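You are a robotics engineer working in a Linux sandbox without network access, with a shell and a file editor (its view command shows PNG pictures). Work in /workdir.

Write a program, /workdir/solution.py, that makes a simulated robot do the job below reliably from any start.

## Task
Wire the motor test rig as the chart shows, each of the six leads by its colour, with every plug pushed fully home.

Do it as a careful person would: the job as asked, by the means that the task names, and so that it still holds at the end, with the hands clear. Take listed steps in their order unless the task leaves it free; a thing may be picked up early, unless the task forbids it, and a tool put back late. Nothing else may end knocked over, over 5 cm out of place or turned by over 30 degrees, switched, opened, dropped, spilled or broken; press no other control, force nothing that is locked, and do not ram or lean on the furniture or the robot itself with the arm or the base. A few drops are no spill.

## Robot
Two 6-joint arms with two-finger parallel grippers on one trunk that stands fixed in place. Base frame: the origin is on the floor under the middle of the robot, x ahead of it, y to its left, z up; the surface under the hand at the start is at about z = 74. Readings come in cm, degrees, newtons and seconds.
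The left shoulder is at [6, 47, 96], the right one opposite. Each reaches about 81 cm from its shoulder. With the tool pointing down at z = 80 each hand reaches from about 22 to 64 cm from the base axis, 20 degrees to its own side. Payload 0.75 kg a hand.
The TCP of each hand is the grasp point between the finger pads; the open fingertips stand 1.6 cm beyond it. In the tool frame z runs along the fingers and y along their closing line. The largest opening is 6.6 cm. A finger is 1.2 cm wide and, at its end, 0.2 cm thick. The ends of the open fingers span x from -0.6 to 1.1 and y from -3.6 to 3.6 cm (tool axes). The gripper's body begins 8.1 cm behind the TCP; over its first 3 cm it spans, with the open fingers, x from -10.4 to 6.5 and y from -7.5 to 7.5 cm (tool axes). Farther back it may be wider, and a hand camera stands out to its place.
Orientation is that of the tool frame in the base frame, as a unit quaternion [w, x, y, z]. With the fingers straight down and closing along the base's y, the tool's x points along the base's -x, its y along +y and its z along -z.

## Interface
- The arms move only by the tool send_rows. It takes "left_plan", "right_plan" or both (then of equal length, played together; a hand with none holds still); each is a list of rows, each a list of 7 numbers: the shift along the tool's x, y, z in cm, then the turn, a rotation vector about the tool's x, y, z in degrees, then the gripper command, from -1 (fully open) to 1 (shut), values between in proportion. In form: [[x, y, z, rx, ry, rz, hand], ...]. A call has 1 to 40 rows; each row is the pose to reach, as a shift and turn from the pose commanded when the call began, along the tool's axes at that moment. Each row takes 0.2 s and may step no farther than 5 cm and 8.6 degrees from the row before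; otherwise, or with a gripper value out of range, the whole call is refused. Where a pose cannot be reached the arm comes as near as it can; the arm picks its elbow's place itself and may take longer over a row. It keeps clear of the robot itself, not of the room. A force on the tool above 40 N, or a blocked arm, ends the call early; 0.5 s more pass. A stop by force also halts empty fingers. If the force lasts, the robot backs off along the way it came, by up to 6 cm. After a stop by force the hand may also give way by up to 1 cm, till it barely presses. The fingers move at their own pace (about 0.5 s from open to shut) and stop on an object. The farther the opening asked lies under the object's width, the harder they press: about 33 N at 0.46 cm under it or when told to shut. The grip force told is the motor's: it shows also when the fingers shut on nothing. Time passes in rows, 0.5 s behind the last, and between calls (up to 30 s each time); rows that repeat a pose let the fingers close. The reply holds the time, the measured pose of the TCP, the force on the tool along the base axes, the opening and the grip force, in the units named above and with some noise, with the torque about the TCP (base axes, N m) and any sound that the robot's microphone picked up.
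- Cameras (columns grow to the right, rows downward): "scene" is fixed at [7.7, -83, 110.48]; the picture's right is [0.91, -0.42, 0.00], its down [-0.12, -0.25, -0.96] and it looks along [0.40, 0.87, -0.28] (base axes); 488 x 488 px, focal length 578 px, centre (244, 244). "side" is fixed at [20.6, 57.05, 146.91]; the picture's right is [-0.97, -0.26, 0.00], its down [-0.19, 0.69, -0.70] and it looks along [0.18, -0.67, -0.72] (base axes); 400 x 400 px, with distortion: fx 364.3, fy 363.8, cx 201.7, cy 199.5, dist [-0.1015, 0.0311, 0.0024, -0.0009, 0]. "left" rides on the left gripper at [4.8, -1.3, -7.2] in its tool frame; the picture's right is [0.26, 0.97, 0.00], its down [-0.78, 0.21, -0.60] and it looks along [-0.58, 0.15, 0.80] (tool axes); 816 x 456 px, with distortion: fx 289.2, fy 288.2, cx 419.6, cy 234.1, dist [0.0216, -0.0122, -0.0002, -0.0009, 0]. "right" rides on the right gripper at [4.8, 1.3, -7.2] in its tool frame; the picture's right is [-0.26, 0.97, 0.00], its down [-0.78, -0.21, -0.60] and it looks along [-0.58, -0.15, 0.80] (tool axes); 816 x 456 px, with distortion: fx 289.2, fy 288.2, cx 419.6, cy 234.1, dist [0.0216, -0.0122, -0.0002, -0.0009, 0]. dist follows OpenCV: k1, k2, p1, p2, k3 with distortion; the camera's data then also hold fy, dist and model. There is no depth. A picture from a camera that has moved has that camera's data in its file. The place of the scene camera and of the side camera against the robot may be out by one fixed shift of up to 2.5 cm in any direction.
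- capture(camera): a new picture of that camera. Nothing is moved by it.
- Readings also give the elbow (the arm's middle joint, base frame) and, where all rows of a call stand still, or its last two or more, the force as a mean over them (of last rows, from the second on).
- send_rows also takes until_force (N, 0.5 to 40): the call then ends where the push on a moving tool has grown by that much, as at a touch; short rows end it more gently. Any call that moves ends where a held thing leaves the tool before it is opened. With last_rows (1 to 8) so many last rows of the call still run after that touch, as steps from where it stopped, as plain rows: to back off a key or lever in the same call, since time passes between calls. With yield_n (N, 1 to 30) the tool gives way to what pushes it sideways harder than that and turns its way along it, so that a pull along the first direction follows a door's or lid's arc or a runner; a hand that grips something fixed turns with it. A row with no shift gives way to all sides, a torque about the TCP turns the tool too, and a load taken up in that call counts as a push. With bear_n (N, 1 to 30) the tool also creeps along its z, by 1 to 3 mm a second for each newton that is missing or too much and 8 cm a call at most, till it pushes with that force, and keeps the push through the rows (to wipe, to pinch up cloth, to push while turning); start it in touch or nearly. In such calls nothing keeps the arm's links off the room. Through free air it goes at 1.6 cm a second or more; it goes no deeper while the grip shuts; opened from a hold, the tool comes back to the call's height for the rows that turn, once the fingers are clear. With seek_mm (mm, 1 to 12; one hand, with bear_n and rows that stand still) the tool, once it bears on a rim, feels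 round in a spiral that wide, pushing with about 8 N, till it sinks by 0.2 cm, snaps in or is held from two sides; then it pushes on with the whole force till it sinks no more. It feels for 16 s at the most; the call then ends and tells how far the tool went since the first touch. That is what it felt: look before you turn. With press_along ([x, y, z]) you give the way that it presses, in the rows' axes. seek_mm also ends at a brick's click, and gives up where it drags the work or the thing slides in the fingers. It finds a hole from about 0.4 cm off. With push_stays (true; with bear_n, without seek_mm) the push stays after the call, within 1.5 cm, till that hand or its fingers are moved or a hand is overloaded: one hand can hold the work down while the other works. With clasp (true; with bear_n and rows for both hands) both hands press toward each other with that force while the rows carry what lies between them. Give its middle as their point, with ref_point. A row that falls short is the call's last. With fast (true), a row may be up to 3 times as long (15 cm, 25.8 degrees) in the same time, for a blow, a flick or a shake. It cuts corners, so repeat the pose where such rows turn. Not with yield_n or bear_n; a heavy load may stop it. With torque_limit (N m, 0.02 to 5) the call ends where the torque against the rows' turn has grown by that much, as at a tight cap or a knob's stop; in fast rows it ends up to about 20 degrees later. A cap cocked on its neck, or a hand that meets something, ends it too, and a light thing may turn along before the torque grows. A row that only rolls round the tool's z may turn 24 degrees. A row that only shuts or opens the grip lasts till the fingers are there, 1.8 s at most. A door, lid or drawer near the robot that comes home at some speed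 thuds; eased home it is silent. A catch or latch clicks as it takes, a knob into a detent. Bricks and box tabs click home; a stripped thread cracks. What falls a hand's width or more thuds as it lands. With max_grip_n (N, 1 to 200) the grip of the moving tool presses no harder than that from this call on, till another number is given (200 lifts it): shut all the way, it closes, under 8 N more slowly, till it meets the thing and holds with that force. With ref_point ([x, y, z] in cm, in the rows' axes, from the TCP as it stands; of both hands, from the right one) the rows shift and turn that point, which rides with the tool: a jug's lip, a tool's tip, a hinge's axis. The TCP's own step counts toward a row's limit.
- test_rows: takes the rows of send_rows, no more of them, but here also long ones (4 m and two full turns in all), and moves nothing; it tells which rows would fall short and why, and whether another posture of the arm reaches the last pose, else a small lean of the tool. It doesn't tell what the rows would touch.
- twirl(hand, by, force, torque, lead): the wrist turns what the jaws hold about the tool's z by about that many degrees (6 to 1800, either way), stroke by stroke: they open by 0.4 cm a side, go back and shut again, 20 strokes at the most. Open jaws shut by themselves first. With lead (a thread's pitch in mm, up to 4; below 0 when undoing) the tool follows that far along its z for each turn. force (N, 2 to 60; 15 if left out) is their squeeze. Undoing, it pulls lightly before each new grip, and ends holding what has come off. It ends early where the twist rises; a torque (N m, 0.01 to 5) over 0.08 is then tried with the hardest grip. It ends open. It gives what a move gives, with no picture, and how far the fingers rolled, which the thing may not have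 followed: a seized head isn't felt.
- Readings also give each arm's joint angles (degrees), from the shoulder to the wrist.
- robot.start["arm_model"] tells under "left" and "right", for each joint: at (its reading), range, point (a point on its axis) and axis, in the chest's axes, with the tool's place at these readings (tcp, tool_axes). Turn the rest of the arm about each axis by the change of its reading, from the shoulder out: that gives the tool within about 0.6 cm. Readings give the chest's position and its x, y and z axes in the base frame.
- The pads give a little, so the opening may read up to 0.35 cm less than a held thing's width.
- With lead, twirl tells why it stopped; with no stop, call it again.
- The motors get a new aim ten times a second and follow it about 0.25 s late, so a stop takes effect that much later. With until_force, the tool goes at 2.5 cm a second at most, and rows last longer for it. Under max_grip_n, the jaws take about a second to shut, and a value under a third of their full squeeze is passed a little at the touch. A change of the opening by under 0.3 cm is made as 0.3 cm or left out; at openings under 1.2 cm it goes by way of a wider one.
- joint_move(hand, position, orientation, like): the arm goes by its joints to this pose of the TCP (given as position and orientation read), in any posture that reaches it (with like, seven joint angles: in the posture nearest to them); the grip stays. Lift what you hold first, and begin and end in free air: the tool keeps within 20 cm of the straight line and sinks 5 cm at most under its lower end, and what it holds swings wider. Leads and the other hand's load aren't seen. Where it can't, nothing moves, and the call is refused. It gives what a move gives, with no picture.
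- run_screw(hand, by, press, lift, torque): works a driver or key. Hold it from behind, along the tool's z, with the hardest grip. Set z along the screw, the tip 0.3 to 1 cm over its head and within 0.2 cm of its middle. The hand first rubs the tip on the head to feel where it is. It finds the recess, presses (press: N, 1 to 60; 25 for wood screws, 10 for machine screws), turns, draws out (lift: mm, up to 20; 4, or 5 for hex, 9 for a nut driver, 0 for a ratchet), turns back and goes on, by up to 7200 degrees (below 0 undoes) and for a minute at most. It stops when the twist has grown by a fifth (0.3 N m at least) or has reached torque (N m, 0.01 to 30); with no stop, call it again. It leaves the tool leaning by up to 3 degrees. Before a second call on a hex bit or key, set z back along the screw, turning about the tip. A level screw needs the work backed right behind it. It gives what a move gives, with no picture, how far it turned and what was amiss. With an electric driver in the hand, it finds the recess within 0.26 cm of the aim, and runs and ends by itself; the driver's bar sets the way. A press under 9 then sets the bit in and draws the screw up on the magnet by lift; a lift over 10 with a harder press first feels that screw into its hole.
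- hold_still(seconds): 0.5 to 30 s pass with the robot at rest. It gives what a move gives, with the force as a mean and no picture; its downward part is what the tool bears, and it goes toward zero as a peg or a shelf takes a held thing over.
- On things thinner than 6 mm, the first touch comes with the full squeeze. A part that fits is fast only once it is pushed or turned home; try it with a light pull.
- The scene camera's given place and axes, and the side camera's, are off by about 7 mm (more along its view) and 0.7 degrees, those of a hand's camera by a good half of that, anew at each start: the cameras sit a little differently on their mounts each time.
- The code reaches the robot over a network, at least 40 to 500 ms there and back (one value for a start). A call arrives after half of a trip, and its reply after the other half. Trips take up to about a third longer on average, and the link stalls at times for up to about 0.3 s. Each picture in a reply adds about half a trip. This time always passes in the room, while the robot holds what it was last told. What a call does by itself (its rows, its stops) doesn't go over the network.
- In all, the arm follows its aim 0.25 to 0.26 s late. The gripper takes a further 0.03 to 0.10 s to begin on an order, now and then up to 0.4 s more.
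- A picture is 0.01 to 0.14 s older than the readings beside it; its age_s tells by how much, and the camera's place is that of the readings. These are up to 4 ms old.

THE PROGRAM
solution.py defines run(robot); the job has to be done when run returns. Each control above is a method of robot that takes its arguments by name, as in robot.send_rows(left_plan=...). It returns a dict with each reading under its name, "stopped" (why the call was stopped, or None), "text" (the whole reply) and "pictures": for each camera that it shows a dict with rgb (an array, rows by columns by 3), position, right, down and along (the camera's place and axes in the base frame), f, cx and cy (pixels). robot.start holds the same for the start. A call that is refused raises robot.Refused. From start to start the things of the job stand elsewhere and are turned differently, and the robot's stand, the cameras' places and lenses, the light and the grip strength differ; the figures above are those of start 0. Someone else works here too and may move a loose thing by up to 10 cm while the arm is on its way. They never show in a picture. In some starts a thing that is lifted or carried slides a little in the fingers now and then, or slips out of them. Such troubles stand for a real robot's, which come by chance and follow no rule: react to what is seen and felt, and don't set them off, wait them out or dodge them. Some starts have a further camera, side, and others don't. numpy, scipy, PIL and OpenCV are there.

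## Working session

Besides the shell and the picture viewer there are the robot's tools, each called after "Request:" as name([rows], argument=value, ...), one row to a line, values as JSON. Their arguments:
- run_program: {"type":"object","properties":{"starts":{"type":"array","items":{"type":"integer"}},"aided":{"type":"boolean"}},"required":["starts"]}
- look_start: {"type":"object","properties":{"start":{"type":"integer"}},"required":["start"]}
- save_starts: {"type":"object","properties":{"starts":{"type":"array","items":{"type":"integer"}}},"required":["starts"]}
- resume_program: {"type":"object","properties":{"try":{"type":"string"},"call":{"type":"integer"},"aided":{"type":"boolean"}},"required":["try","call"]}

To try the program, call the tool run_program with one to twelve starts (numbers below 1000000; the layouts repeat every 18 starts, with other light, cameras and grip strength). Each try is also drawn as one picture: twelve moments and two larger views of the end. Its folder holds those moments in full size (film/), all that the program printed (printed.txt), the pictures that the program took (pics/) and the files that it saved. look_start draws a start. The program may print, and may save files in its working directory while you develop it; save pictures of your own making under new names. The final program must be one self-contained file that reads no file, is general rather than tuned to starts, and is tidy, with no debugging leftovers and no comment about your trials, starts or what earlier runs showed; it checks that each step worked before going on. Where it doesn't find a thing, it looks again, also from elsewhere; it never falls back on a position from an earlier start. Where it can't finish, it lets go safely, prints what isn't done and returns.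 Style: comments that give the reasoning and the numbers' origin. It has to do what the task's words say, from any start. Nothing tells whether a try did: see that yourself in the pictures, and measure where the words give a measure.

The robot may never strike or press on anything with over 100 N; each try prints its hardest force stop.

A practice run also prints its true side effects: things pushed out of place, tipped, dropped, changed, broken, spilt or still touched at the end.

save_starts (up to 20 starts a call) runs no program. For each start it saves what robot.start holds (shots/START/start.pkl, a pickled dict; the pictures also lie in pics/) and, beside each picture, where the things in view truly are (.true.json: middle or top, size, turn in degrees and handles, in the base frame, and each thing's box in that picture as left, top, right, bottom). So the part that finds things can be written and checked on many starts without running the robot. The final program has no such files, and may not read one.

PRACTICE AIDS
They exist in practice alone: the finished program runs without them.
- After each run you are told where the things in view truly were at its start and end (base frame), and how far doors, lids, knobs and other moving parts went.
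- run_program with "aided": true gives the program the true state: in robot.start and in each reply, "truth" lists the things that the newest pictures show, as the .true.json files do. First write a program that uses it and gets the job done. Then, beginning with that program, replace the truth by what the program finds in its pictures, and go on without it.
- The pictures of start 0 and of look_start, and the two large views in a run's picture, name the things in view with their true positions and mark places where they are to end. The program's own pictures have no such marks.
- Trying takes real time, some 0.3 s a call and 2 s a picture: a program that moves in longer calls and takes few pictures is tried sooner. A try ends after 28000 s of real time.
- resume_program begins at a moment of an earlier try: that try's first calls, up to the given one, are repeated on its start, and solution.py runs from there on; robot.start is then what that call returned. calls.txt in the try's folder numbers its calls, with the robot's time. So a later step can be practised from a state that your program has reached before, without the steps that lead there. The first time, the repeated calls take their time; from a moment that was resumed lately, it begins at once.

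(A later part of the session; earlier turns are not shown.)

```bash
cd /workdir/dev; cat src/80_job.py
```

```text
# ------------------------------------------------------------------ the job

def squared(held):
    """A plug's pose in the tool's frame once the jaws have centred it and set two faces against the pads."""
    ahead = unit(held[:3, 0] * [1, 0, 1])
    across = np.array([0, np.sign(held[1, 1]), 0])
    return pose(middle_of(held) * [1, 0, 1], np.c_[ahead, across, np.cross(ahead, across)]) @ pose([BODY / 2, 0, 0])


def shifted(plug, by, dip=0.0, roll=0.0):
    """A plug moved along its own axes and turned about its middle."""
    return plug @ pose(np.subtract(by, [BODY / 2, 0, 0]), rot([0, dip, 0]) @ rot([roll, 0, 0])) @ pose([BODY / 2, 0, 0])


class Job:
    def __init__(self, robot):
        self.link = Link(robot)
        self.arms = [Arm("left", self.link), Arm("right", self.link)]
        self.working = self.bench = None

    # ---- getting about

    def use(self, arm):
        """The arms share the middle of the table, so only one is out at a time."""
        if self.working not in (None, arm):
            self.travel(self.working, parked(self.working), gap=6.6)
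        self.working = arm

    def travel(self, arm, target, gap=None, height=8.0):
        """Goes up, across and down, above the plugs that are in their sockets."""
        def above(tool):
            return raised(tool, max(0, self.bench.table + height - tool[2, 3]))

        if above(arm.tool)[2, 3] > arm.tool[2, 3] + 1 and not arm.move(above(arm.tool)):
            return False
        return arm.move(*arm.swing(arm.tool, above(target)), target, gap=gap)

    def descend(self, arm, site, pitch, opening, height=1.4):
        """Lowers the fingertips on to a level frame, after lining up at a height; tells whether they got there."""
        downward = pose(rotation=rot([0, 90, 0]))
        rail = Rail(arm, raised(site, height) @ downward, inv(fingertips(pitch)) @ downward)
        arm.grip = 1 - opening / 3.3
        # Stopping half a centimetre short means that a finger has landed on something.
        return rail.line_up((0, 0), 0.1) and rail.press(height, 0) and rail.tip[0] > height - 0.5

    # ---- looking

    def survey(self):
        """Calibrates both arms and finds the rig and the plugs; tells whether that worked."""
        left, right = self.arms
        right.move(parked(right))
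        views = []
        for shift in ((0, 0, 0), (-3, 3, 2), (-1, -3, 4)):
            fresh = [look_round(arm, shift) for arm in self.arms]
            views += sum(fresh, [])
            mounted = [calibrate_mount(arm, own[:4]) for arm, own in zip(self.arms, fresh)]
            # Well calibrated rays meet within about a third of a pixel.
            units = all(mounted) and calibrate_joints(self.arms, views) < 0.7 and find_rig(views)
            note("survey", mounted, units and units["driver"][:3, 3], left.offsets, right.offsets)
            if units:
                self.bench = Bench(self.arms, units)
                self.bench.chart(views)
                self.bench.loose = {lead: [fit.frame for fit in self.bench.map.plugs(lead)] for lead in LEADS}
                return True
        return False

    def look_down(self, place):
        """A picture from above a place on the table, taken by the arm on that side."""
        x, y = place[:2]
        arm = self.working if self.working and y * self.working.side > -6 else self.arms[int(y < 0)]
        # Any farther forward, the gripper's body would come near the chart.
        target = tool_pose([np.clip(x, 26, self.bench.row[0, 3] - 6), y, self.bench.table + 13], 0, -12)
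        while arm.slack(target) < 3:
            target[:2, 3] += unit(arm.shoulder[:2] - target[:2, 3])
        self.use(arm)
        self.travel(arm, target, gap=6.6)
        return arm.look()

    def refind(self, lead):
        """Looks for a lead's loose plugs, first where they last lay and then ever farther from there."""
        bench, missing = self.bench, len(self.bench.open_sockets(lead))
        places = [middle_of(plug) for plug in bench.loose[lead]] or [apply(bench.row, [-12, 2.5 * lead.port, 0])]
        last = np.mean(places, axis=0)
        if norm(places[0] - last) < 5:
            places = [last]
        sweep = [apply(bench.row, [depth, along, 0]) for along in range(-40, 41, 10) for depth in (-7, -15, -23)]
        sweep = sorted(sweep, key=lambda place: norm(place - last))
        views, found = [], []
        for place in places + sweep:
            views.append(self.look_down(place))
            if len(views) >= len(places):
                bench.chart(views[-4:])
                found = [fit.frame for fit in bench.map.plugs(lead, missing)]
                if len(found) == missing or found and len(views) >= len(places) + 2:
                    break

        # What lies in the way is judged from nearly straight above, where height does not shift it.
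        def overhead(plug):
            return min(views[-4:], key=lambda view: norm((view.camera[:3, 3] - middle_of(plug))[:2]))

        for plug in found:
            if norm((overhead(plug).tool[:3, 3] - middle_of(plug))[:2]) > 6:
                views.append(self.look_down(middle_of(plug)))
        if found:
            bench.chart(list({overhead(plug): None for plug in found}))
        bench.loose[lead] = found
        note("  refind", lead.name, len(views), [(middle_of(f), round(heading_of(f)), round(roll_of(f))) for f in found])

    def close_look(self, arm, grasp):
        """The plug as seen from just above it, or None; it may have been moved meanwhile, or lie tilted."""
        view, fits = arm.look(), []
        for x, z, roll in itertools.product((0, -0.5, 0.5), (0, 0.4), (0, -25, 25)):
            # Tilted, a plug rests on its nose or its tail, with its middle higher.
            starts = [raised(shifted(grasp.plug, [x, 0, 0], dip, roll), z + abs(dip) / 45) for dip in (0, -12, 15)]
            fits += [fit_model([view], grasp.lead.solids(), start, [0.4, 0.4, 0.2, 5, 5, 6], (14, 9, 5, 3, 2))
                     for start in starts]
            best = max(fits, key=lambda fit: fit.share - abs(dip_of(fit.frame)) / 200)
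            if best.share > 0.55:
                break
        note("  hover", (x, z, roll), round(best.share, 2), round(dip_of(best.frame)), between(grasp.plug, best.frame), self.link.robot.n)
        return best.frame if best.share > 0.5 else None

    def in_hand(self, views, lead, held):
        """The plug's pose in the tool's frame as some pictures show it, or None."""
        views, prior, reaches = [view.from_tool() for view in views], squared(held), (10, 6, 4, 2, 2)
        best = fit_model(views, lead.solids(), prior, [0.15, 0.05, 0.15, 1, 4, 1], reaches)
        note("  in hand", round(best.share, 2), best.count, between(prior, best.frame), views[0].gap, self.link.robot.n)
        if best.share < 0.55:
            # It may have slid or swung between the pads; another pose has to fit clearly better to be believed.
            starts = [shifted(prior, [x, 0, z], dip) for x in (-0.6, 0, 0.6) for z in (-0.5, 0, 0.3) for dip in (-20, 0, 20)]
            fits = [fit_model(views, lead.solids(), start, [0.3, 0.05, 0.3, 1, 10, 1], reaches) for start in starts]
            best = max([best] + [fit for fit in fits if fit.share > best.share + 0.1], key=lambda fit: fit.share)
            note("  in hand again", round(best.share, 2), best.count, between(prior, best.frame))
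        return best.frame if best.share > 0.33 else None

    def fit_socket(self, socket, views, plug_in):
        """The socket as some pictures show it; taken from the posture in which it is entered, the arm's errors cancel."""
        frame = self.bench.units[socket.unit]
        parts = UNITS[socket.unit] + placed(self.bench.plugged_parts(socket), inv(frame))
        hidden = {view: placed(socket.lead.solids(), inv(frame) @ plug_in(view)) for view in views}
        fit = fit_model(views, lambda view: parts + hidden[view], frame, [0.2, 0.2, 0.15, 0.4, 0.4, 0.5], (8, 5, 3, 2, 2))
        note("  socket", round(fit.share, 2), fit.count, between(frame, fit.frame), fit.spread[:3])
        return socket.frame({socket.unit: fit.frame})

    def look_along(self, socket):
        """A picture of a socket from above and along the row, in which a plug stands out against the table."""
        home = socket.frame(self.bench.units)
        arms = sorted(self.arms, key=lambda arm: norm(arm.shoulder - home[:3, 3]))
        targets = [(arm, home @ tool_pose([-5.5, 7 * arm.side, 6.5], -70 * arm.side, pitch))
                   for pitch in (0, 10, 20, 30) for arm in arms]
        arm, target = next((pair for pair in targets if within_reach(*pair)), targets[0])
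        self.use(arm)
        self.travel(arm, target, gap=6.6)
        return arm.look()

    def seated(self, socket):
        """The socket, and the fit of a plug in or just before it."""
        lead, expected, view = socket.lead, socket.frame(self.bench.units), self.look_along(socket)
        home = self.fit_socket(socket, [view], lambda view: expected)
        body, _, *tail = lead.solids()
        parts = [body, *tail] + placed(self.bench.plugged_parts(socket), inv(home))
        sigma = [0.3, 0.06, 0.06, 3 if len(lead.tip) == 3 else 20, 3, 3]
        fits = [fit_model([view], parts, home @ pose([-out, 0, 0]), sigma, (6, 4, 3, 2))
                for out in np.arange(0, lead.tip[0], 0.3)]
        best = max(fits, key=lambda fit: fit.share)
        note("  seated", lead.name, socket.unit, round(best.share, 2), best.count, between(home, best.frame), self.link.robot.n)
        return home, best

    # ---- handling

    def pick(self, way):
        """Takes a plug just off the table; gives the way as it was taken and the plug's pose in the tool's frame."""
        arm, grasp, lead = way.arm, way.grasp, way.grasp.lead
        self.use(arm)
        arrived = self.travel(arm, raised(grasp.site, 3.5) @ fingertips(way.pitch), grasp.opening + 0.6 if grasp.by_body else 4.0)
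        plug = self.close_look(arm, grasp) if arrived else None
        if plug is None:
            return way, None
        site = pose((middle_of(plug) - middle_of(grasp.plug)) * [1, 1, 0]) @ grasp.site
        if grasp.by_body and abs(dip_of(plug)) > 6:
            # The hand is tilted with the plug, so that it comes to the socket as planned.
            site = raised(site, max(0, middle_of(plug)[2] - 0.7 - site[2, 3]))
            pitches = [pitch for pitch in range(-10, 50, 5) if self.bench.can_reach(arm, site @ fingertips(pitch), grasp.opening)]
            way = way._replace(pitch=min(pitches + [way.pitch], key=lambda pitch: abs(pitch + dip_of(plug) - way.pitch)))
            arm.move(raised(site, 3.5) @ fingertips(way.pitch))
        # The pads give by about a millimetre; a cable caught beside the plug shows as a wider opening.
        low, high = (2 * lead.body[0] - 0.3, 2 * lead.body[0] - 0.01) if grasp.by_body else (0.08, 0.75)
        if grasp.by_body and on_its_side(grasp.plug, lead):
            low = 2 * lead.body[1] - 0.3
        if self.descend(arm, site, way.pitch, grasp.opening):
            arm.set_gap(0)
        note("  shut", arm.gap, self.link.reply[arm.hand + "_wrist_force"])
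        if not low < arm.gap < high:
            self.let_go(arm, grasp.opening)
            return way, None
        held = inv(arm.tool) @ plug
        if grasp.covered:
            # Drawn out backwards, it leaves behind what lies across it.
            back = min(grasp.back, BODY + RELIEF) + lead.tip[0] + 0.5
            arm.move(pose([0, 0, 0.2] - back * (site[:3, :3] @ rot([0, 0, -grasp.skew]))[:, 0]) @ arm.tool, stride=1.0, free=False)
        return way, held

    def let_go(self, arm, opening):
        arm.set_gap(opening)
        arm.move(pose([-0.4, 0, 3]) @ arm.tool)

    def lay_down(self, way, site):
        """Carries what is held to a place, with the fingertips a little higher than they were when taking it."""
        arm, hand = way.arm, fingertips(way.pitch)
        # A plug that dangles from its cable would fold under it, unless the hand draws back as it sinks.
        dangling = max(0, way.grasp.back - BODY - RELIEF)
        start = site @ pose([dangling, 0, 1.5 + 1.2 * dangling])
        if self.travel(arm, start @ hand, height=max(7, way.grasp.back + 1)) and arm.gap > 0.08:
            arm.move(raised(site, 0.15) @ hand, stride=2.0, free=False)
        self.let_go(arm, way.grasp.opening + 0.3)

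    def move_aside(self, way):
        site = way.spot @ pose([-way.grasp.back, 0, 0])
        self.lay_down(way, raised(site, way.grasp.site[2, 3] - site[2, 3]))
        plugs = self.bench.loose[way.grasp.lead]
        plugs[:] = [way.spot if plug is way.grasp.plug else plug for plug in plugs]

    def topple(self, lead, plug):
        """Tips a plug that stands on its narrow side over, by brushing across its top."""
        bench, way = self.bench, np.sign(roll_of(plug)) * (1 if abs(roll_of(plug)) < 75 else self.bench.chance.choice([1, -1]))
        # The fingertips pass above a plug that lies flat.
        site = flat_pose([*middle_of(plug)[:2], bench.table + 2 * lead.body[1] + 0.05], heading_of(plug))
        for pitch, arm in itertools.product((10, 20, 30, 40), self.arms):
            start, end = (site @ pose([0, side * way, 0]) for side in (-1.4, 1.8))
            if all(bench.can_reach(arm, frame @ fingertips(pitch), 0) for frame in (start, end)):
                self.use(arm)
                if self.travel(arm, raised(start, 3) @ fingertips(pitch), gap=0) and self.descend(arm, start, pitch, 0, 0.8):
                    arm.move(end @ fingertips(pitch), stride=0.5, free=False)
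                note("  topple", arm.hand, pitch, way, between(end @ fingertips(pitch), arm.tool))
                return

    def sight(self, way, held):
        """Carries the held plug up to its socket and measures both; gives the rail between them, or None."""
        arm, socket, lead = way.arm, way.socket, way.socket.lead
        rail = Rail(arm, socket.frame(self.bench.units), held, lead.tip[0])
        # A plug that slides in the fingers or slips out of them stops the arm on the way.
        if not any(arm.gap > lead.body[0] and self.travel(arm, lookout(rail.tool(rail.length))) for _ in range(2)):
            note("  lost", arm.gap)
            return None
        # A dark plug shows best against the table and a light one against the casing. With the hand
        # a little to the camera's side, the socket shows between the fingers.
        views = [arm.look()]
        if not arm.move(rail.tool(-2.5, (-0.6 * arm.side, 0.8))):
            return None
        views.append(arm.look())
        rail.held = self.in_hand(views, lead, held)
        if rail.held is None:
            return None
        end = rail.tool(rail.length - 0.1)
        if not (within_reach(arm, end, care=0.5) and clear_of_rig(end, self.bench.row, 2) and arm.move(rail.tool(-0.9))):
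            note("  awkward", arm.slack(end), arm.inverse(end), clear_of_rig(end, self.bench.row, 2))
            return None
        views.append(arm.look())
        fit = fit_model([view.from_tool() for view in views], lead.solids(), rail.held, [0.1, 0.05, 0.1, 1, 3, 1], (4, 3, 2, 2))
        note("  in hand all", round(fit.share, 2), fit.count, between(rail.held, fit.frame))
        rail.held = fit.frame
        rail.home = self.fit_socket(socket, views[1:], lambda view: view.tool @ rail.held)
        return rail

    def insert(self, way, held):
        """Brings the held plug into its socket; tells whether it stays there."""
        # A socket's chamfer catches the tip from about 1.2 mm off, so further tries are spread by a little more.
        for aims in ([(0, 0), (0, 0.15)], [(0, -0.15), (0, 0.08)], [(0.18, 0), (-0.18, 0)]):
            rail = self.sight(way, squared(held))
            if rail is None:
                return False
            held = rail.held
            for aside in aims:
                note("  aim", aside)
                if rail.line_up(aside, (0.2, 0.05, 0.05)) and rail.push_home():
                    return True
                if not rail.withdraw():
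                    note("  STUCK")
                    return True
                if way.arm.gap < way.socket.lead.body[0]:
                    return False
        return False

    def plug_in(self, way, held):
        arm, bench, lead = way.arm, self.bench, way.socket.lead
        others = [plug for plug in bench.loose[lead] if plug is not way.grasp.plug]
        if self.insert(way, held):
            self.let_go(arm, 2 * lead.body[0] + 0.9)
            bench.plugged.add(way.socket)
            bench.loose[lead] = others
            return True
        if arm.gap < 0.08:
            # It has slipped out, and lies somewhere below the hand.
            bench.loose[lead] = others + [flat_pose([*arm.tool[:2, 3], bench.table], 0)]
            self.let_go(arm, way.grasp.opening)
        else:
            arm.move(pose(-1.5 * bench.row[:3, 0]) @ arm.tool)
            self.lay_down(way, way.grasp.site @ flat_pose((0, 0, 0), -way.grasp.skew))
        return False

    def plan(self, lead):
        """The next way for a lead, after a look at what the first pictures have left out."""
        bench = self.bench
        way = bench.next_way(lead)
        if way is None:
            # The fingers may have hidden the cable.
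            places = [apply(plug, [-8, side, 0]) for plug in bench.loose[lead] for side in (4, -4)]
        elif way.spot is not None and norm(way.spot[:2, 3] - way.grasp.plug[:2, 3]) > 7:
            places = [middle_of(way.spot)]
        else:
            return way
        bench.chart(bench.map.views + [self.look_down(place) for place in places])
        return bench.next_way(lead)

    def wire(self, lead, patient):
        """Works on a lead until both its plugs are in, for at most eight attempts."""
        bench = self.bench
        for attempt in range(8):
            if not bench.open_sockets(lead):
                return
            checkpoint(self)
            self.refind(lead)
            tipped = [plug for plug in bench.loose[lead] if on_its_side(plug, lead)]
            # A lead that lies across its neighbour is twisted by it, and falls flat once that has been moved.
            if not bench.loose[lead] or tipped and patient and attempt == 0:
                return
            way = self.plan(lead)
            if tipped and (way is None or way.spot is not None) and attempt % 3 < 2:
                self.topple(lead, tipped[0])
                continue
            if way is None:
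                note("NO WAY", lead.name)
                return
            note(lead.name, "->", way.socket.unit, way.arm.hand, way.pitch, "back", way.grasp.back, f"skew{way.grasp.skew}" * bool(way.grasp.skew), "open", round(way.grasp.opening, 1), "risk", round(way.grasp.risk, 2), "covered" * int(way.grasp.covered), "" if way.spot is None else f"STAGE {way.spot[:2, 3]} {heading_of(way.spot):.0f}", "t", self.link.reply["time_s"], "call", self.link.robot.n)
            way, held = self.pick(way)
            if held is None:
                note("  FAILED pick")
                bench.failed_grasps.append(way.grasp)
                bench.setbacks[lead] += 1
            elif way.spot is not None:
                self.move_aside(way)
                bench.setbacks[lead] += 0.5
            elif self.plug_in(way, held):
                bench.setbacks[lead] = 0
            else:
                note("  FAILED insert")
                bench.setbacks[lead] += 1

    def inspect(self):
        """Looks at every plug that was put in, in case the work on the others has loosened it."""
        bench = self.bench
        for socket in sorted(SOCKETS, key=lambda socket: socket.frame(bench.units)[1, 3]):
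            self.seated(socket)


def run(robot):
    job = Job(robot)
    if restore(job) or job.survey():
        for turn in range(2):
            for k in (2, 0, 1, 3, 4, 5):
                job.wire(LEADS[k], patient=turn == 0)
        checkpoint(job)
        job.inspect()
        job.use(None)
        note("OPEN", [(socket.lead.name, socket.unit) for socket in SOCKETS if socket not in job.bench.plugged], "t", job.link.reply["time_s"], "call", robot.n)
```

```bash
cd /workdir/dev; cat src/60_find.py src/55_survey.py src/45_models.py
```

```text
# ------------------------------------------------------------------ finding the rig and the plugs

CELL = 0.2    # the side of a cell in maps of the table
STRIDE = 0.5  # the step in which a cable is followed


def map_points(low, high, height):
    """The points of a level map between two corners, indexed by x and y."""
    x, y = (np.arange(a, b, CELL) for a, b in zip(low, high))
    return np.stack(np.meshgrid(x, y, [height], indexing="ij"), -1)[:, :, 0]


def shades(view, points, blocked=None):
    """A picture laid on a map, as the logarithm of each colour over the table's, and how much each cell counts."""
    flat = points.reshape(-1, 3)
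    rays = flat - view.camera[:3, 3]
    seen = (unit(rays)[:, 2] < -0.3) & (norm(rays, axis=1) < 50) & view.inside(view.project(flat))
    seen[seen] = view.shows(flat[seen])
    seen = seen.reshape(points.shape[:2]) & (True if blocked is None else ~blocked)
    colours = view.colours(view.project(flat).reshape(*seen.shape, 2))
    if seen.sum() < 400:
        return 0 * colours, 0.0 * seen
    colours[~seen] = table = np.median(colours[seen], axis=0)
    if blocked is not None:
        # With the rig left out, most of any 7 cm square is bare table, which evens out the shadows.
        table = cv2.medianBlur(colours.astype(np.uint8), 35)
    steepness = (-rays[:, 2] / norm(rays, axis=1) ** 2).reshape(seen.shape)
    return np.log((colours + 8) / (table + 8.0)), seen * steepness ** 2


def turned_template(shape, reach, heading):
    """Samples a function of a thing's own x and y on map cells, with the thing turned to the heading."""
    x, y = np.meshgrid(*[np.arange(-int(r / CELL), int(r / CELL) + 1) * CELL for r in reach], indexing="ij")
    cosine, sine = np.cos(np.radians(heading)), np.sin(np.radians(heading))
    kernel = shape(cosine * x + sine * y, cosine * y - sine * x)
    return (kernel / np.abs(kernel[kernel > 0]).sum()).astype(np.float32)


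def rig_template(x, y):
    """Positive just inside the units' fronts and negative on the table before and between them."""
    inside = sum(np.abs(y - place) < UNITS[name][0].points[:, 1].max() for name, place in ROW.items()) * (x > 0)
    band = (np.abs(x) < 2) & (y > -43) & (y < 40)
    return band * (inside - inside[band].mean())


def find_rig(views):
    """The frame of each unit, from where the row stands dark against the table; None if it is not seen."""
    points = map_points((38, -75), (72, 65), TABLE)
    laid = [shades(view, points) for view in views]
    dark = sum(weight * (-shade.min(2) / 0.5).clip(0, 1) for shade, weight in laid) / (sum(w for _, w in laid) + 1e-9)
    headings = np.arange(-12, 12.1, 0.75)
    scores = np.array([cv2.filter2D(dark.astype(np.float32), -1, turned_template(rig_template, (12, 44), heading),
                                    borderType=cv2.BORDER_CONSTANT) for heading in headings])
    turn, *cell = np.unravel_index(scores.argmax(), scores.shape)
    if scores.max() < 0.3:
        return None
    row = flat_pose(points[tuple(cell)], headings[turn])
    whole = [Solid(part.points + [0, place, 0], part.radius, part.look) for name, place in ROW.items()
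             for part in UNITS[name]]
    fit = fit_model(views[::2], whole, row, [1, 1, 0.5, 0.5, 0.5, 2], (10, 6, 4, 3), step=1.5)
    return {name: fit.frame @ pose([0, place, 0]) for name, place in ROW.items()} if fit.share > 0.3 else None


def placed(solids, frame):
    """The same parts in the frame's parent, where they only hide things."""
    return [Solid(apply(frame, part.points), part.radius, None) for part in solids]


def likeness(shade, lead):
    """From 0 to 1: whether the colours that are strong in the lead stand above those that are weak in it."""
    look = np.array(lead.look[:3])
    strong = shade[..., look > 0].min(-1) if (look > 0).any() else 0
    weak = shade[..., look < 0].max(-1) if (look < 0).any() else 0
    lead_over = (strong - weak).astype(np.float32)
    # Measured against the strongest spot within a centimetre, which keeps a thing apart from its own shadow.
    peak = np.maximum(cv2.dilate(cv2.blur(lead_over, (2, 2)), np.ones((11, 11))), lead.contrast)
    return ((lead_over / peak - 0.5) / 0.3).clip(0, 1)


class TableMap:
    """Where each lead's colour lies on the table in front of the rig, as some pictures show it."""

    def __init__(self, views, row, hiders):
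        self.views, self.level = views, row[2, 3]
        sides = [view.camera[1, 3] for view in views]
        self.points = map_points((row[0, 3] - 34, min(sides) - 24), (row[0, 3] + 4, max(sides) + 24), self.level + 0.7)
        flat, total, self.weight = self.points.reshape(-1, 3), 0, 1e-12
        for view in views:
            eye = view.camera[:3, 3]
            ground = eye + (flat - eye) * (eye[2] - self.level) / (eye[2] - flat[:, 2:])
            depth, along = apply(inv(row), ground)[:, :2].T
            # The table's free part ends 33 cm before the row and 50 cm to either side of the driver.
            blocked = (depth > -0.3) | (depth < -33) | (np.abs(along) > 50)
            near = ~blocked & (depth > -7)
            for part in hiders:
                blocked[near] |= part.hides(eye, ground[near], 0.3)
            shade, weight = shades(view, self.points, blocked.reshape(self.points.shape[:2]))
            # Contact shadows pass for the black lead; only what is darker still counts as being in the way.
            darkest = ((-shade.max(2) - 0.65) / 0.25).clip(0, 1)
            total = total + weight * np.array([likeness(shade, lead) for lead in LEADS] + [darkest])
            self.weight = self.weight + weight
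        *colours, darkest = (total / self.weight).astype(np.float32)
        self.colour = dict(zip(LEADS, colours))
        self.solid = {lead: np.minimum(darkest, colour) if lead.look == DARK else colour
                      for lead, colour in self.colour.items()}

    def at(self, layer, points):
        cells = (points[..., :2] - self.points[0, 0, :2]) / CELL
        return map_coordinates(layer, np.moveaxis(cells, -1, 0), order=1)

    def covered(self, frame, x, y, leads=LEADS, unseen=0.0):
        """How many square cm of a rectangle in a level frame the leads cover."""
        points = apply(frame, map_points((x[0], y[0]), (x[1] + 1e-6, y[1] + 1e-6), 0))
        taken = np.max([self.at(self.solid[lead], points) for lead in leads], axis=0)
        return np.where(self.at(self.weight, points) > 1e-9, taken, unseen).sum() * CELL ** 2

    def trace(self, lead, plug):
        """Follows the cable back from a plug; gives level frames along it, STRIDE apart and facing the plug."""
        frames = [flat_pose(apply(plug, [-BODY - RELIEF / 2, 0, 0]), heading_of(plug))]
        probe = np.array([[(-back, side, 0) for back in np.arange(0.3, 1.6, 0.2)] for side in (0, 0.45, -0.45)])
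        while len(frames) < 19:
            turned = [frames[-1] @ flat_pose((0, 0, 0), turn) for turn in (0, 4, -4, 8, -8, 13, -13, 19, -19, 26, -26)]
            match = [self.at(self.colour[lead], apply(frame, probe)).mean(1) @ [1, -0.4, -0.4] for frame in turned]
            if max(match) < 0.25:
                break
            frames.append(turned[np.argmax(match)] @ pose([-STRIDE, 0, 0]))
        return frames

    def plugs(self, lead, most=2):
        """The fits of the loose plugs of a lead, best first."""
        def shape(x, y):
            body = (np.abs(x) < BODY / 2) & (np.abs(y) < lead.body[0])
            tail = (x <= -BODY / 2) & (x > -BODY / 2 - 2) & (np.abs(y) < 0.3)
            rim = (np.abs(x) < BODY / 2 + 0.3) & (np.abs(y) < lead.body[0] + 0.3) | (x < 0) & (np.abs(y) < 0.6)
            around = (x > -BODY / 2 - 2) & (x < BODY / 2 + 1.2) & (np.abs(y) < lead.body[0] + 0.9) & ~rim
            return body * (0.3 + np.abs(y) / lead.body[0]) + 0.6 * tail - 0.4 * around

        headings = np.arange(0, 360, 15)
        scores = np.array([cv2.filter2D(self.colour[lead], -1, turned_template(shape, (3.6, 3.6), heading),
                                        borderType=cv2.BORDER_CONSTANT) for heading in headings])
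        found = []
        for _ in range(most + 2):
            turn, *cell = np.unravel_index(scores.argmax(), scores.shape)
            if scores.max() < 0.3:
                break
            middle = self.points[tuple(cell)] - [0, 0, 0.1]
            fit = self.fit_plug(lead, middle, headings[turn])
            if fit.share > 0.52 and all(norm(middle_of(fit.frame) - middle_of(other.frame)) > 1.1 for other in found):
                found.append(fit)
            if sum(fit.share > 0.68 for fit in found) >= most:
                break
            scores[:, norm(self.points - middle, axis=2) < 1.5] = 0
        return sorted(found, key=lambda fit: -fit.share)[:most]

    def fit_plug(self, lead, middle, heading):
        """Tries a plug pointing either way and lying flat, askew or on its side."""
        views = [view for view in self.views if view.shows(middle + [(0.8, 0, 0), (-0.8, 0, 0)], 0.4).all()]
        views = sorted(views, key=lambda view: norm(view.camera[:3, 3] - middle))
        views = [view for view in views if view.arm is views[0].arm][:3]
        if not views:
            return Fit(np.eye(4), 0.0, 0, np.ones(6))
        reach = 0.4 * views[0].focal[0] / norm(views[0].camera[:3, 3] - middle)
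        solids, fits = lead.solids(), []
        for roll in (0, 30, -30, 60, -60, 90) if len(lead.tip) == 3 else (0, 45):
            rest = lead.body[0] * abs(np.sin(np.radians(roll))) + lead.body[1] * np.cos(np.radians(roll))
            for turn in (0, 180):
                start = pose([*middle[:2], self.level + min(rest, 0.9)], rot([0, 0, heading + turn]) @ rot([roll, 0, 0]))
                fits.append(fit_model(views, solids, start @ pose([BODY / 2, 0, 0]), [0.6, 0.6, 0.2, 8, 4, 12],
                                      (max(reach, 6), max(0.6 * reach, 4), 3, 2, 2)))
            if max(fit.share for fit in fits) > 0.62:
                break
        best = max(fits, key=lambda fit: fit.share * min(1, fit.count / 40))
        return best._replace(frame=uprighted(best.frame, lead))


def roll_of(plug):
    return np.degrees(np.arctan2(plug[2, 1], plug[2, 2]))


def dip_of(plug):
    """How far a plug points downward; a bend in its cable may hold it tilted by 20 degrees."""
    return np.degrees(np.arcsin(-plug[2, 0]))


def on_its_side(plug, lead):
    return len(lead.tip) == 3 and abs(roll_of(plug)) > 30


def uprighted(plug, lead):
    """Of the frames that show the same shape, the one that is rolled least."""
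    period = 180 if len(lead.tip) == 3 else 90
    return plug @ pose(rotation=rot([-period * np.round(roll_of(plug) / period), 0, 0]))


def middle_of(plug):
    return apply(plug, [-BODY / 2, 0, 0])
# ------------------------------------------------------------------ the first look round

def tool_pose(position, heading=0.0, pitch=0.0, roll=0.0):
    """The tool with its fingers down, closing across the heading, and swung forward by the pitch."""
    return pose(position, rot([0, 0, heading]) @ rot([roll, 0, 0]) @ rot([0, -pitch, 0]) @ np.diag([-1.0, 1, -1]))


def parked(arm):
    return tool_pose([30, 40 * arm.side, 100], 0, -10)


# Place, heading, pitch, roll and opening of the left hand, mirrored for the right one. They stay well
# above the leads and short of the rig, and bend every joint both ways so that its offset shows.
SURVEY = [
    (35, 38, 90, 0, -15, 0, 1.3), (36, 30, 88, -30, 0, 0, 3.6), (41, 38, 85, 10, 15, 0, 6.6),
    (34, 30, 94, 20, 5, 8, 6.6), (41, 26, 84, 15, 30, -8, 6.6), (33, 18, 93, 0, -15, 0, 6.6),
    (40, 16, 88, -30, 20, 10, 6.6), (41, 10, 84, 20, 35, 0, 6.6), (34, 6, 92, -10, 0, -10, 6.6),
    (40, 2, 84, 5, 38, 0, 6.6), (37, -2, 87, -25, 25, 0, 6.6),
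]


def look_round(arm, shift):
    views = []
    for x, y, z, heading, pitch, roll, gap in SURVEY:
        arm.move(pose(shift) @ tool_pose([x, y * arm.side, z], heading * arm.side, pitch, roll * arm.side), gap=gap, rest=2)
        views.append(arm.look())
    arm.move(parked(arm))
    return views
# ------------------------------------------------------------------ the things of the job
# All sizes were measured by fitting these shapes to calibrated pictures.

BODY = 2.6      # length of a plug's body; a plug's frame lies in the body's front face, with x towards the tip
RELIEF = 1.0    # length of the strain relief behind the body
SOCKET_HEIGHT = 3.9


class Lead(NamedTuple):
    name: str
    look: tuple     # how its colour stands out
    contrast: float  # how far, as the logarithm of a ratio of colours; about two thirds of what is usual
    body: tuple     # half the width and half the height of a plug's body
    tip: tuple      # length and radius of a pin, or length, half width and half height of a tongue
    port: float     # its socket on the driver, to the left of the driver's middle
    device: str     # the unit that it goes to

    def solids(self):
        (wide, high), (length, *section) = self.body, self.tip
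        # The metal tips mirror their surroundings, so their edges count for less.
        if len(section) == 1:
            tip = rod(0, [(-0.1, section[0]), (length - 0.05, section[0])], weight=0.5)
        else:
            tip = box((-0.1, length), (-section[0], section[0]), (-section[1], section[1]), 0.02)
        return [box((0.02 - BODY, -0.01), (-wide, wide), (-high, high), 0.21, look=self.look), tip,
                rod(0, [(0.05 - BODY, 0.42), (-BODY - RELIEF, 0.27)], look=self.look),
                rod(0, [(0.05 - BODY - RELIEF, 0.2), (-BODY - RELIEF - 1, 0.2)], look=None)]


# The chart: each colour, its socket on the driver and the unit at its other end.
LEADS = [
    Lead("red", (0.6, -0.3, -0.3, 0, 0), 0.6, (0.84, 0.59), (0.8, 0.59, 0.25), 9.0, "X motor"),
    Lead("green", (-0.7, 1.0, -0.3, 0, 0), 0.25, (0.84, 0.59), (0.8, 0.59, 0.25), 5.4, "Y motor"),
    Lead("blue", (-0.6, -0.1, 0.7, 0, 0), 0.35, (0.84, 0.59), (0.8, 0.59, 0.25), 1.8, "Z motor"),
    Lead("yellow", (0.3, 0.3, -0.6, 0, 0), 0.7, (0.64, 0.64), (1.4, 0.17), -1.8, "probe"),
    Lead("white", LIGHT, 0.3, (0.84, 0.59), (0.9, 0.6, 0.225), -5.4, "jog unit"),
    Lead("black", DARK, 0.55, (0.64, 0.64), (0.9, 0.26), -9.0, "supply"),
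]


def casing(depth, half_width, height, radius):
    """A unit's box and the tab by which it is screwed down; the frame lies at the foot of its front, x inward."""
    return [box((0, depth), (-half_width, half_width), (0, height), radius), box((-1.6, 0.1), (-1.2, 1.2), (0, 0.17))]


def mouth(y, *size, x=0.0, look=LINE):
    """A socket's rim: round, with one size, or oblong, with two. It is what is aimed at, so it counts threefold."""
    if len(size) == 1:
        return rod(0, [(x, size[0])], (0, y, SOCKET_HEIGHT), look=look, weight=3)
    return box((x, x), (y - size[0], y + size[0]), (SOCKET_HEIGHT - size[1], SOCKET_HEIGHT + size[1]), look=look, weight=3)


MOTOR = casing(5.5, 2.73, 2.54, 0.15) + [
    box((-0.045, 1.35), (-1.2, 1.2), (2.54, 5.05), 0.08, look=LIGHT), mouth(0, 0.685, 0.322, x=-0.045, look=DARK),
    box((1.85, 5.34), (-2.05, 2.05), (2.54, 7.38), 0.2)]
UNITS = {
    "Y motor": MOTOR, "X motor": MOTOR, "Z motor": MOTOR,
    "driver": casing(8.9, 11.42, 7.3, 0.15) + [mouth(y, 0.7, 0.34) for y in (9.0, 5.4, 1.8)]
    + [mouth(-1.8, 0.25), mouth(-5.4, 0.7, 0.32), mouth(-9.0, 0.354)],
    "probe": casing(5.0, 2.46, 6.85, 0.25) + [mouth(0, 0.26), rod(2, [(7.68, 1.69), (8.27, 1.69)], (2.55, 0, 0))],
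    "jog unit": casing(8.0, 3.49, 6.93, 0.24) + [mouth(0, 0.7, 0.32), rod(2, [(6.93, 2.72), (7.66, 2.72)], (4.05, 0, 0)),
                                                 rod(2, [(7.66, 2.11), (8.68, 2.11)], (4.05, 0, 0))],
    "supply": casing(9.8, 3.92, 6.87, 0.2) + [mouth(0, 0.35)],
}
# Where each unit stands along the row, to the left of the driver's middle.
ROW = {"Y motor": 33.5, "X motor": 25.5, "Z motor": 17.5, "driver": 0, "probe": -17, "jog unit": -25.5, "supply": -35.5}
```

```bash
cd /workdir/dev; cat src/30_vision.py src/40_hand.py; cat mk.py devtail.py
```

```text
# ------------------------------------------------------------------ fitting solid models to pictures

class Solid:
    """A convex part: the hull of some points, grown by a radius.

    look says how its outline shows: EDGE as any change of colour, LINE as a thin light line, a colour
    direction as a step up along it towards the inside, and None if the part merely hides others.
    """

    def __init__(self, points, radius=0.0, look=EDGE, weight=1.0):
        self.points, self.radius, self.look, self.weight = np.array(points, float), radius, look, weight
        self.planes = None
        if np.linalg.matrix_rank(self.points - self.points[0], tol=1e-6) == 3:
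            self.planes = np.unique(ConvexHull(self.points).equations.round(6), axis=0) - [0, 0, 0, radius]

    def outline(self, eye, step):
        """Points of the silhouette as seen from eye, with their outward normals."""
        rays = self.points - eye
        ahead = unit(unit(rays).mean(0))
        side = unit(np.cross(ahead, [0.31, 0.53, 0.79]))
        flat = rays @ np.c_[side, np.cross(ahead, side)] / np.maximum(rays @ ahead, 1e-3)[:, None]
        order = cv2.convexHull((flat * 1e3).astype(np.float32), returnPoints=False)[:, 0]
        a, b = self.points[order], self.points[np.roll(order, -1)]
        normals = unit(np.cross(b - eye, a - eye))
        length = np.degrees(norm(np.cross(unit(a - eye), unit(b - eye)), axis=1))
        count = np.ceil(length / step - 0.25).astype(int).clip(0)
        which = np.repeat(np.arange(len(a)), count)
        share = (np.arange(len(which)) - np.repeat(np.cumsum(count) - count, count) + 0.5) / count[which]
        return a[which] + share[:, None] * (b - a)[which] + self.radius * normals[which], normals[which]

    def holds(self, points, margin=0.0):
        return (points @ self.planes[:, :3].T + self.planes[:, 3] < margin).all(1)

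    def hides(self, eye, points, margin=0.0):
        """Which of the points lie behind or inside this part, grown by the margin."""
        if self.planes is None:
            return np.zeros(len(points), bool)
        outside = self.planes[:, :3] @ eye + self.planes[:, 3] - margin
        rate = (points - eye) @ self.planes[:, :3].T
        cross = -outside / np.where(np.abs(rate) < 1e-9, 1e-9, rate)
        enter = np.where(rate < 0, cross, 0).max(1)
        return (enter < np.where(rate >= 0, cross, np.inf).min(1)) & (enter < 1)


def box(x, y, z, radius=0.0, **how):
    """A box with rounded edges, from its extent along each axis."""
    spans = [{low + radius, high - radius} if high > low else {low} for low, high in (x, y, z)]
    return Solid(list(itertools.product(*spans)), radius, **how)


def rod(axis, spans, centre=(0, 0, 0), **how):
    """A cylinder, cone or disc along an axis, from (place along it, radius) pairs."""
    angle = np.linspace(0, 2 * np.pi, 16, endpoint=False)
    rings = [np.c_[np.full(16, at), radius * np.cos(angle), radius * np.sin(angle)] for at, radius in spans]
    return Solid(np.roll(np.vstack(rings), axis, axis=1) + centre, **how)


class View:
    """A hand camera's picture, freed of distortion, with the joint angles and opening that go with it."""

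    def __init__(self, picture, arm, joints, gap):
        self.arm, self.joints, self.gap = arm, joints, gap
        self.spots, self.matches = None, {}
        self.focal = np.array([picture["f"], picture.get("fy", picture["f"])], float)
        self.centre = np.array([picture["cx"], picture["cy"]], float)
        self.rgb = np.ascontiguousarray(picture["rgb"][..., :3])
        self.size = self.rgb.shape[1::-1]
        lens = np.array([[self.focal[0], 0, self.centre[0]], [0, self.focal[1], self.centre[1]], [0, 0, 1]])
        maps = cv2.initUndistortRectifyMap(lens, np.array(picture.get("dist", np.zeros(5)), float), None, lens,
                                           self.size, cv2.CV_32FC1)
        self.rgb = cv2.remap(self.rgb, *maps, cv2.INTER_CUBIC, borderMode=cv2.BORDER_REPLICATE)
        self.refresh()

    def refresh(self):
        """Works out the camera's pose under the arm's present calibration."""
        self.tool = self.arm.forward(self.joints + self.arm.offsets)
        self.camera = self.tool @ self.arm.mount

    def from_tool(self):
        """The same picture with the tool's frame taken for the room's, in which a held thing stands still."""
        twin = copy.copy(self)
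        twin.tool, twin.camera = np.eye(4), self.arm.mount
        return twin

    def pixels(self, local):
        return local[:, :2] / np.maximum(local[:, 2:], 1e-3) * self.focal + self.centre

    def project(self, points):
        return self.pixels(apply(inv(self.camera), points))

    def rays(self, pixels):
        return np.c_[(pixels - self.centre) / self.focal, np.ones(len(pixels))] @ self.camera[:3, :3].T

    def on_level(self, pixels, height):
        rays = self.rays(pixels)
        return self.camera[:3, 3] + rays * (height - self.camera[2, 3]) / np.minimum(rays[:, 2:], -1e-3)

    def colours(self, pixels):
        grid = (pixels if pixels.ndim == 3 else pixels[None]).astype(np.float32)
        out = cv2.remap(self.rgb, grid, None, cv2.INTER_LINEAR, borderMode=cv2.BORDER_REPLICATE)
        return out.reshape(*pixels.shape[:-1], 3).astype(np.float32)

    def inside(self, pixels, border=4):
        return ((pixels > border) & (pixels < np.array(self.size) - 1 - border)).all(-1)

    def shows(self, points, margin=0.15):
        """Which points of the room are in the picture and not behind the fingers."""
        seen = self.inside(self.project(points))
        local, eye = apply(inv(self.tool), points), self.arm.mount[:3, 3]
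        for side in (1, -1):
            mirror, shift = np.array([1, side, 1]), np.array([0, self.gap / 2, 0])
            for part in FINGER:
                seen &= ~part.hides(eye * mirror - shift, local * mirror - shift, margin)
        return seen


def edge_offsets(view, pixels, normals, looks, reach):
    """For each outline point, how many pixels outward the picture has its edge, and that edge's contrast."""
    steps = np.arange(-reach - 1.5, reach + 1.6, 0.5)
    line = pixels[:, None] + steps[:, None] * normals[:, None]
    along = normals[:, None, ::-1] * [1, -1]
    profile = sum(view.colours(line + k * along) for k in (-1, 0, 1)) / 3
    profile = gaussian_filter1d(profile, 1.0 + reach / 8, axis=1)
    slope = profile[:, :-4] - profile[:, 4:]
    grey = profile.mean(2)
    response = np.einsum("nsc,nc->ns", slope, looks[:, :3])
    response += looks[:, 3:4] * norm(slope, axis=2) / np.sqrt(3)
    response += looks[:, 4:5] * (2 * grey[:, 2:-2] - grey[:, :-4] - grey[:, 4:]) * 2
    before, here, after, steps = response[:, :-2], response[:, 1:-1], response[:, 2:], steps[3:-3]
    # Of the peaks, a near and fairly strong one beats a far and somewhat stronger one.
    merit = np.where((here >= before) & (here > after), np.sqrt(here.clip(0)), 0) * np.exp(-0.7 * (steps / reach) ** 2)
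    best = np.arange(len(pixels)), merit.argmax(1)
    bend = np.minimum(before[best] + after[best] - 2 * here[best], -1e-6)
    return steps[best[1]] + 0.25 * (before[best] - after[best]) / bend, np.where(merit[best] > 0, here[best], 0)


def visible_outline(view, solids, frame, step=0.6, fingers=True):
    """The outline points of a model that the view can see: points and normals in the model's frame, and their parts."""
    eye = apply(inv(frame), view.camera[:3, 3])
    shown = [k for k, solid in enumerate(solids) if solid.look is not None]
    pieces = [solids[k].outline(eye, step) for k in shown]
    points, normals = (np.vstack([piece[k] for piece in pieces]) for k in (0, 1))
    owner = np.repeat(shown, [len(piece[0]) for piece in pieces])
    # Tested a little outside the outline and in front of it, so that the surface a part sits on does not hide it.
    probe = points + 0.05 * normals + 0.12 * unit(eye - points)
    keep = view.shows(apply(frame, points), 0.05) if fingers else view.inside(view.project(apply(frame, points)))
    for k, solid in enumerate(solids):
        keep &= (owner == k) | ~solid.hides(eye, probe)
    return points[keep], normals[keep], owner[keep]


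def edge_rows(view, solids, frame, reach, **how):
    """Compares a model's outline with a picture.

    Gives for each outline point how its pixel moves with a nudge of the model, how far off the
    picture's edge is, how much it should count and which part it belongs to.
    """
    points, normals, owner = visible_outline(view, solids, frame, **how)
    if not len(points):
        return np.zeros((0, 6)), np.zeros(0), np.zeros(0), owner
    to_camera = inv(view.camera) @ frame
    local, across = apply(to_camera, points), normals @ to_camera[:2, :3].T
    looks = np.array([solid.look or (0,) * 5 for solid in solids], float)[owner]
    offset, contrast = edge_offsets(view, view.pixels(local), unit(across), looks, reach)
    scale = view.focal[0] / (local[:, 2] * norm(across, axis=1))
    motion = scale[:, None] * np.c_[normals, np.radians(np.cross(points, normals))]
    # Steps of under 4 grey levels are grain; from 15 on an edge counts in full.
    weight = ((contrast - 4) / 11).clip(0, 1) * np.array([solid.weight for solid in solids])[owner]
    return motion, offset, weight, owner


class Fit(NamedTuple):
    frame: np.ndarray
    share: float        # the share of the visible outline that lies on an edge of the picture
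    count: int          # the number of visible outline points
    spread: np.ndarray  # what is left of the uncertainty, as a standard deviation of each of the six nudges


def fit_model(views, solids, frame, sigma, reaches=(6, 4, 3, 2, 2), prior=None, **how):
    """Moves a model until its outline lies on the edges of the pictures.

    solids is a list of parts, or a function that gives one for a view. sigma says how far the pose may
    stray from the prior along and about each of its own axes.
    """
    prior = frame if prior is None else prior
    stiffness = np.diag(1 / np.square(sigma))
    for reach in reaches:
        rows = [edge_rows(view, solids(view) if callable(solids) else solids, frame, reach, **how) for view in views]
        motion, offset, weight = (np.concatenate([row[k] for row in rows]) for k in range(3))
        step, back, left = np.zeros(6), between(frame, prior), offset
        for _ in range(4):
            # Neighbouring points share their errors, so each is trusted to no better than a pixel.
            robust = weight / (1 + (left / (0.3 * reach)) ** 2) ** 2 / max(1, 0.3 * reach) ** 2
            normal = motion.T @ (robust[:, None] * motion) + stiffness
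            step = np.linalg.solve(normal, motion.T @ (robust * offset) + stiffness @ back)
            left = offset - motion @ step
        frame = nudged(frame, step)
    share = float(np.sum((weight > 0.15) * np.exp(-0.5 * left ** 2)) / max(len(left), 1))
    return Fit(frame, share, len(left), np.sqrt(np.diag(inv(normal))))
# ------------------------------------------------------------------ the hand and its calibration

# The finger on the +y side in the tool's frame, with the jaws shut (measured from the hand camera's pictures).
# These hulls cover it generously and tell what it hides: the wedge, the round knuckle and the root.
FINGER = [
    Solid([(-0.14, 0, 1.66), (0.87, 0, 1.68), (-0.14, 0.2, 1.66), (0.85, 0.2, 1.68), (-2.96, 0.78, -6),
           (2.0, 0.6, -4.2), (2.06, 2.9, -4.5), (-2.4, 3.2, -6)], look=None),
    rod(1, [(0.62, 1.15), (3.5, 1.15)], (1.75, 0, -4.95), look=None),
    box((-3.0, 2.0), (0.78, 3.9), (-8.0, -5.6), look=None),
]
# The three straight edges that always stand out against the background: front, tip and back.
FINGER_EDGES = np.array([[(-0.22, 0.016, 1.41), (-2.31, 0.597, -4.25)],
                         [(-0.09, -0.008, 1.65), (0.81, 0.003, 1.675)],
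                         [(0.854, 0.245, 1.57), (1.344, 1.32, -0.89)]])


def finger_edges(view):
    shift = [0, view.gap / 2, 0]
    return [Solid((edge + shift) * [1, side, 1]) for edge in FINGER_EDGES for side in (1, -1)]


def calibrate_mount(arm, views):
    """Finds where the camera sits on the tool from the fingers' edges; tells whether they were found."""
    for view in views:
        view.camera = arm.given_mount
    # The stated error of a hand camera is about 4 mm and 0.4 degrees, up to 40 pixels at the fingers.
    starts = [pose([x, y, 0]) for x in (-0.4, 0, 0.4) for y in (-0.5, 0, 0.5)]
    fits = [fit_model(views, finger_edges, start, [0.5, 0.5, 0.5, 0.6, 0.6, 0.6], (16, 10, 6, 3, 2),
                      prior=np.eye(4), fingers=False, step=1.0) for start in starts]
    best = max(fits, key=lambda fit: fit.share)
    arm.mount = arm.seen_mount = inv(best.frame) @ arm.given_mount
    for view in views:
        view.refresh()
    return best.share > 0.6


def keypoints(view):
    """Directions (in the camera's axes) and descriptors of the distinct spots outside the fingers."""
    if view.spots is None:
        grey = cv2.cvtColor(view.rgb, cv2.COLOR_RGB2GRAY)
        grey = (255 * (grey / 255) ** 0.7).astype(np.uint8)
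        found, described = cv2.SIFT_create(1500, contrastThreshold=0.025).detectAndCompute(grey, None)
        # SIFT doubles the picture first, which shifts its results by a quarter pixel.
        pixels = np.array([spot.pt for spot in found]).reshape(-1, 2) - 0.25
        described = np.zeros((0, 128), np.float32) if described is None else described
        free = view.shows(view.camera[:3, 3] + 30 * view.rays(pixels), 0.25)
        view.spots = ((pixels[free] - view.centre) / view.focal,
                      np.sqrt(described[free] / (described[free].sum(1, keepdims=True) + 1e-9)))
    return view.spots


def matched_spots(first, second):
    """The spots that two pictures share, checked for being consistent with some camera motion."""
    if second not in first.matches:
        (here, looks), (there, others) = keypoints(first), keypoints(second)
        first.matches[second] = np.zeros((0, 4))
        if min(len(here), len(there)) >= 15:
            likeness = looks @ others.T
            top = np.argsort(-likeness, axis=1)[:, :2]
            nearest, runner_up = (2 - 2 * np.take_along_axis(likeness, top, 1)).T
            mutual = likeness.argmax(0)[top[:, 0]] == np.arange(len(here))
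            pairs = np.c_[here, there[top[:, 0]]][mutual & (nearest < 0.75 ** 2 * runner_up)]
            if len(pairs) >= 15:
                _, good = cv2.findEssentialMat(pairs[:, :2], pairs[:, 2:], np.eye(3), cv2.RANSAC, 0.999,
                                               1 / first.focal[0])
                if good is not None and good.sum() >= 12:
                    first.matches[second] = pairs[good[:, 0] > 0]
    return first.matches[second]


def calibrate_joints(arms, views):
    """Finds the joint offsets under which the rays to matched spots meet; gives the median miss in pixels."""
    pairs = [(i, j, matched_spots(views[i], views[j])) for i, j in itertools.combinations(range(len(views)), 2)
             if 3 < norm(views[i].camera[:3, 3] - views[j].camera[:3, 3]) < 32]
    pairs = [(i, j, spots[::len(spots) // 60 + 1]) for i, j, spots in pairs if len(spots)]
    if len(pairs) < len(views):
        return np.inf
    first, second = (np.concatenate([np.full(len(pair[2]), pair[k]) for pair in pairs]) for k in (0, 1))
    spots = np.vstack([pair[2] for pair in pairs])
    here, there = np.c_[spots[:, :2], np.ones(len(spots))], np.c_[spots[:, 2:], np.ones(len(spots))]
    # The wrist's offsets reach several degrees; the mount is known from the fingers to about 0.4 mm and 0.2 degrees.
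    sigma = np.tile([1.5, 1.5, 1.5, 5, 5, 5, 0.02, 0.02, 0.03, 0.1, 0.1, 0.1], len(arms))

    def misses(values):
        for arm, own in zip(arms, (values * sigma).reshape(-1, 12)):
            arm.offsets, arm.mount = own[:6], pose(own[6:9], rot(own[9:])) @ arm.seen_mount
        for view in views:
            view.refresh()
        cameras = np.array([view.camera for view in views])
        axes_a, axes_b = cameras[first, :3, :3], cameras[second, :3, :3]
        ray_a, ray_b = np.einsum("nij,nj->ni", axes_a, here), np.einsum("nij,nj->ni", axes_b, there)
        base = cameras[second, :3, 3] - cameras[first, :3, 3]
        plane_a, plane_b = np.cross(base, ray_a), np.cross(base, ray_b)
        slopes = np.c_[np.einsum("ni,nij->nj", plane_a, axes_b[:, :, :2]),
                       np.einsum("ni,nij->nj", plane_b, axes_a[:, :, :2])]
        return views[0].focal[0] * (plane_a * ray_b).sum(1) / norm(slopes, axis=1)

    values = np.concatenate([np.r_[arm.offsets, np.zeros(6)] for arm in arms]) / sigma
    for tolerance in (30, 20, 10, 6, 4, 2, 1, 1, 0.6, 0.6, 0.6):
        miss = misses(values)
        slope = np.array([(misses(values + 1e-3 * step) - miss) / 1e-3 for step in np.eye(len(values))]).T
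        # Each spot enters many pairs, so a single match is trusted to only four times the tolerance.
        weight = 1 / (1 + (miss / tolerance) ** 2) ** 2 / (4 * tolerance) ** 2
        values = values - np.linalg.solve(slope.T @ (weight[:, None] * slope) + np.eye(len(values)),
                                          slope.T @ (weight * miss) + values)
    return float(np.median(np.abs(misses(values))))
"""builds a development solution.py: the parts + recorder + log + checkpoints.  mk.py [try call] for a resume"""
import glob,sys
src=''.join(open(f).read()+'\n\n' for f in sorted(glob.glob('/workdir/dev/src/*.py')))
RES=(glob.glob(f'/workdir/runs/{sys.argv[1]}')[0],int(sys.argv[2])) if len(sys.argv)>2 else None
src+=f'RESUME={RES!r}\n'+open('/workdir/dev/devtail.py').read()
open('/workdir/solution.py','w').write(src)
import sys, time, traceback, pickle
sys.path.insert(0, '/workdir/dev')
from rec import Recorder, load
np.set_printoptions(precision=2, suppress=True, linewidth=200, legacy='1.25')
_log = open('log.txt', 'w'); _run = run; _states = {}; _t0 = time.time()
def note(*words): print(*words, file=_log, flush=True)
_ARM = ('offsets', 'mount', 'seen_mount', 'given_mount', 'command', 'grip', 'sag')
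def checkpoint(job):
    b = job.bench
    _states[job.link.robot.n] = pickle.dumps(dict(arms=[{k: getattr(a, k) for k in _ARM} for a in job.arms], units=b.units, loose={l.name: p for l, p in b.loose.items()},
        plugged=[SOCKETS.index(s) for s in b.plugged], working=job.working and job.working.hand, model=job.link.robot.start['arm_model']))
    pickle.dump(_states, open('states.pkl', 'wb')); note('@', job.link.robot.n, round(time.time() - _t0), round(time.process_time()))
def restore(job):
    if not RESUME: return False
    s = pickle.loads(pickle.load(open(RESUME[0] + '/states.pkl', 'rb'))[RESUME[1]])
    for a, d in zip(job.arms, s['arms']): a.__dict__.update(d)
    b = job.bench = Bench(job.arms, s['units']); b.loose = {l: s['loose'][l.name] for l in LEADS}; b.plugged = {SOCKETS[k] for k in s['plugged']}
    job.working = {a.hand: a for a in job.arms}.get(s['working']); return True
def run(robot):
    r = Recorder(robot)
    if RESUME:
        first = load(RESUME[0].split('/')[-1])[1][0][2]; r.start = dict(robot.start); r.n = RESUME[1]
        for k in ('arm_model', 'chest position'): r.start.setdefault(k, first[k])
        r.start['pictures'] = first['pictures']
        r.f.seek(0); r.f.truncate(); r.put('start', {}, r.start)
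    try: _run(r)
    except Exception:
        note(traceback.format_exc()); raise
    note('real', round(time.time() - _t0), 'cpu', round(time.process_time()))
```

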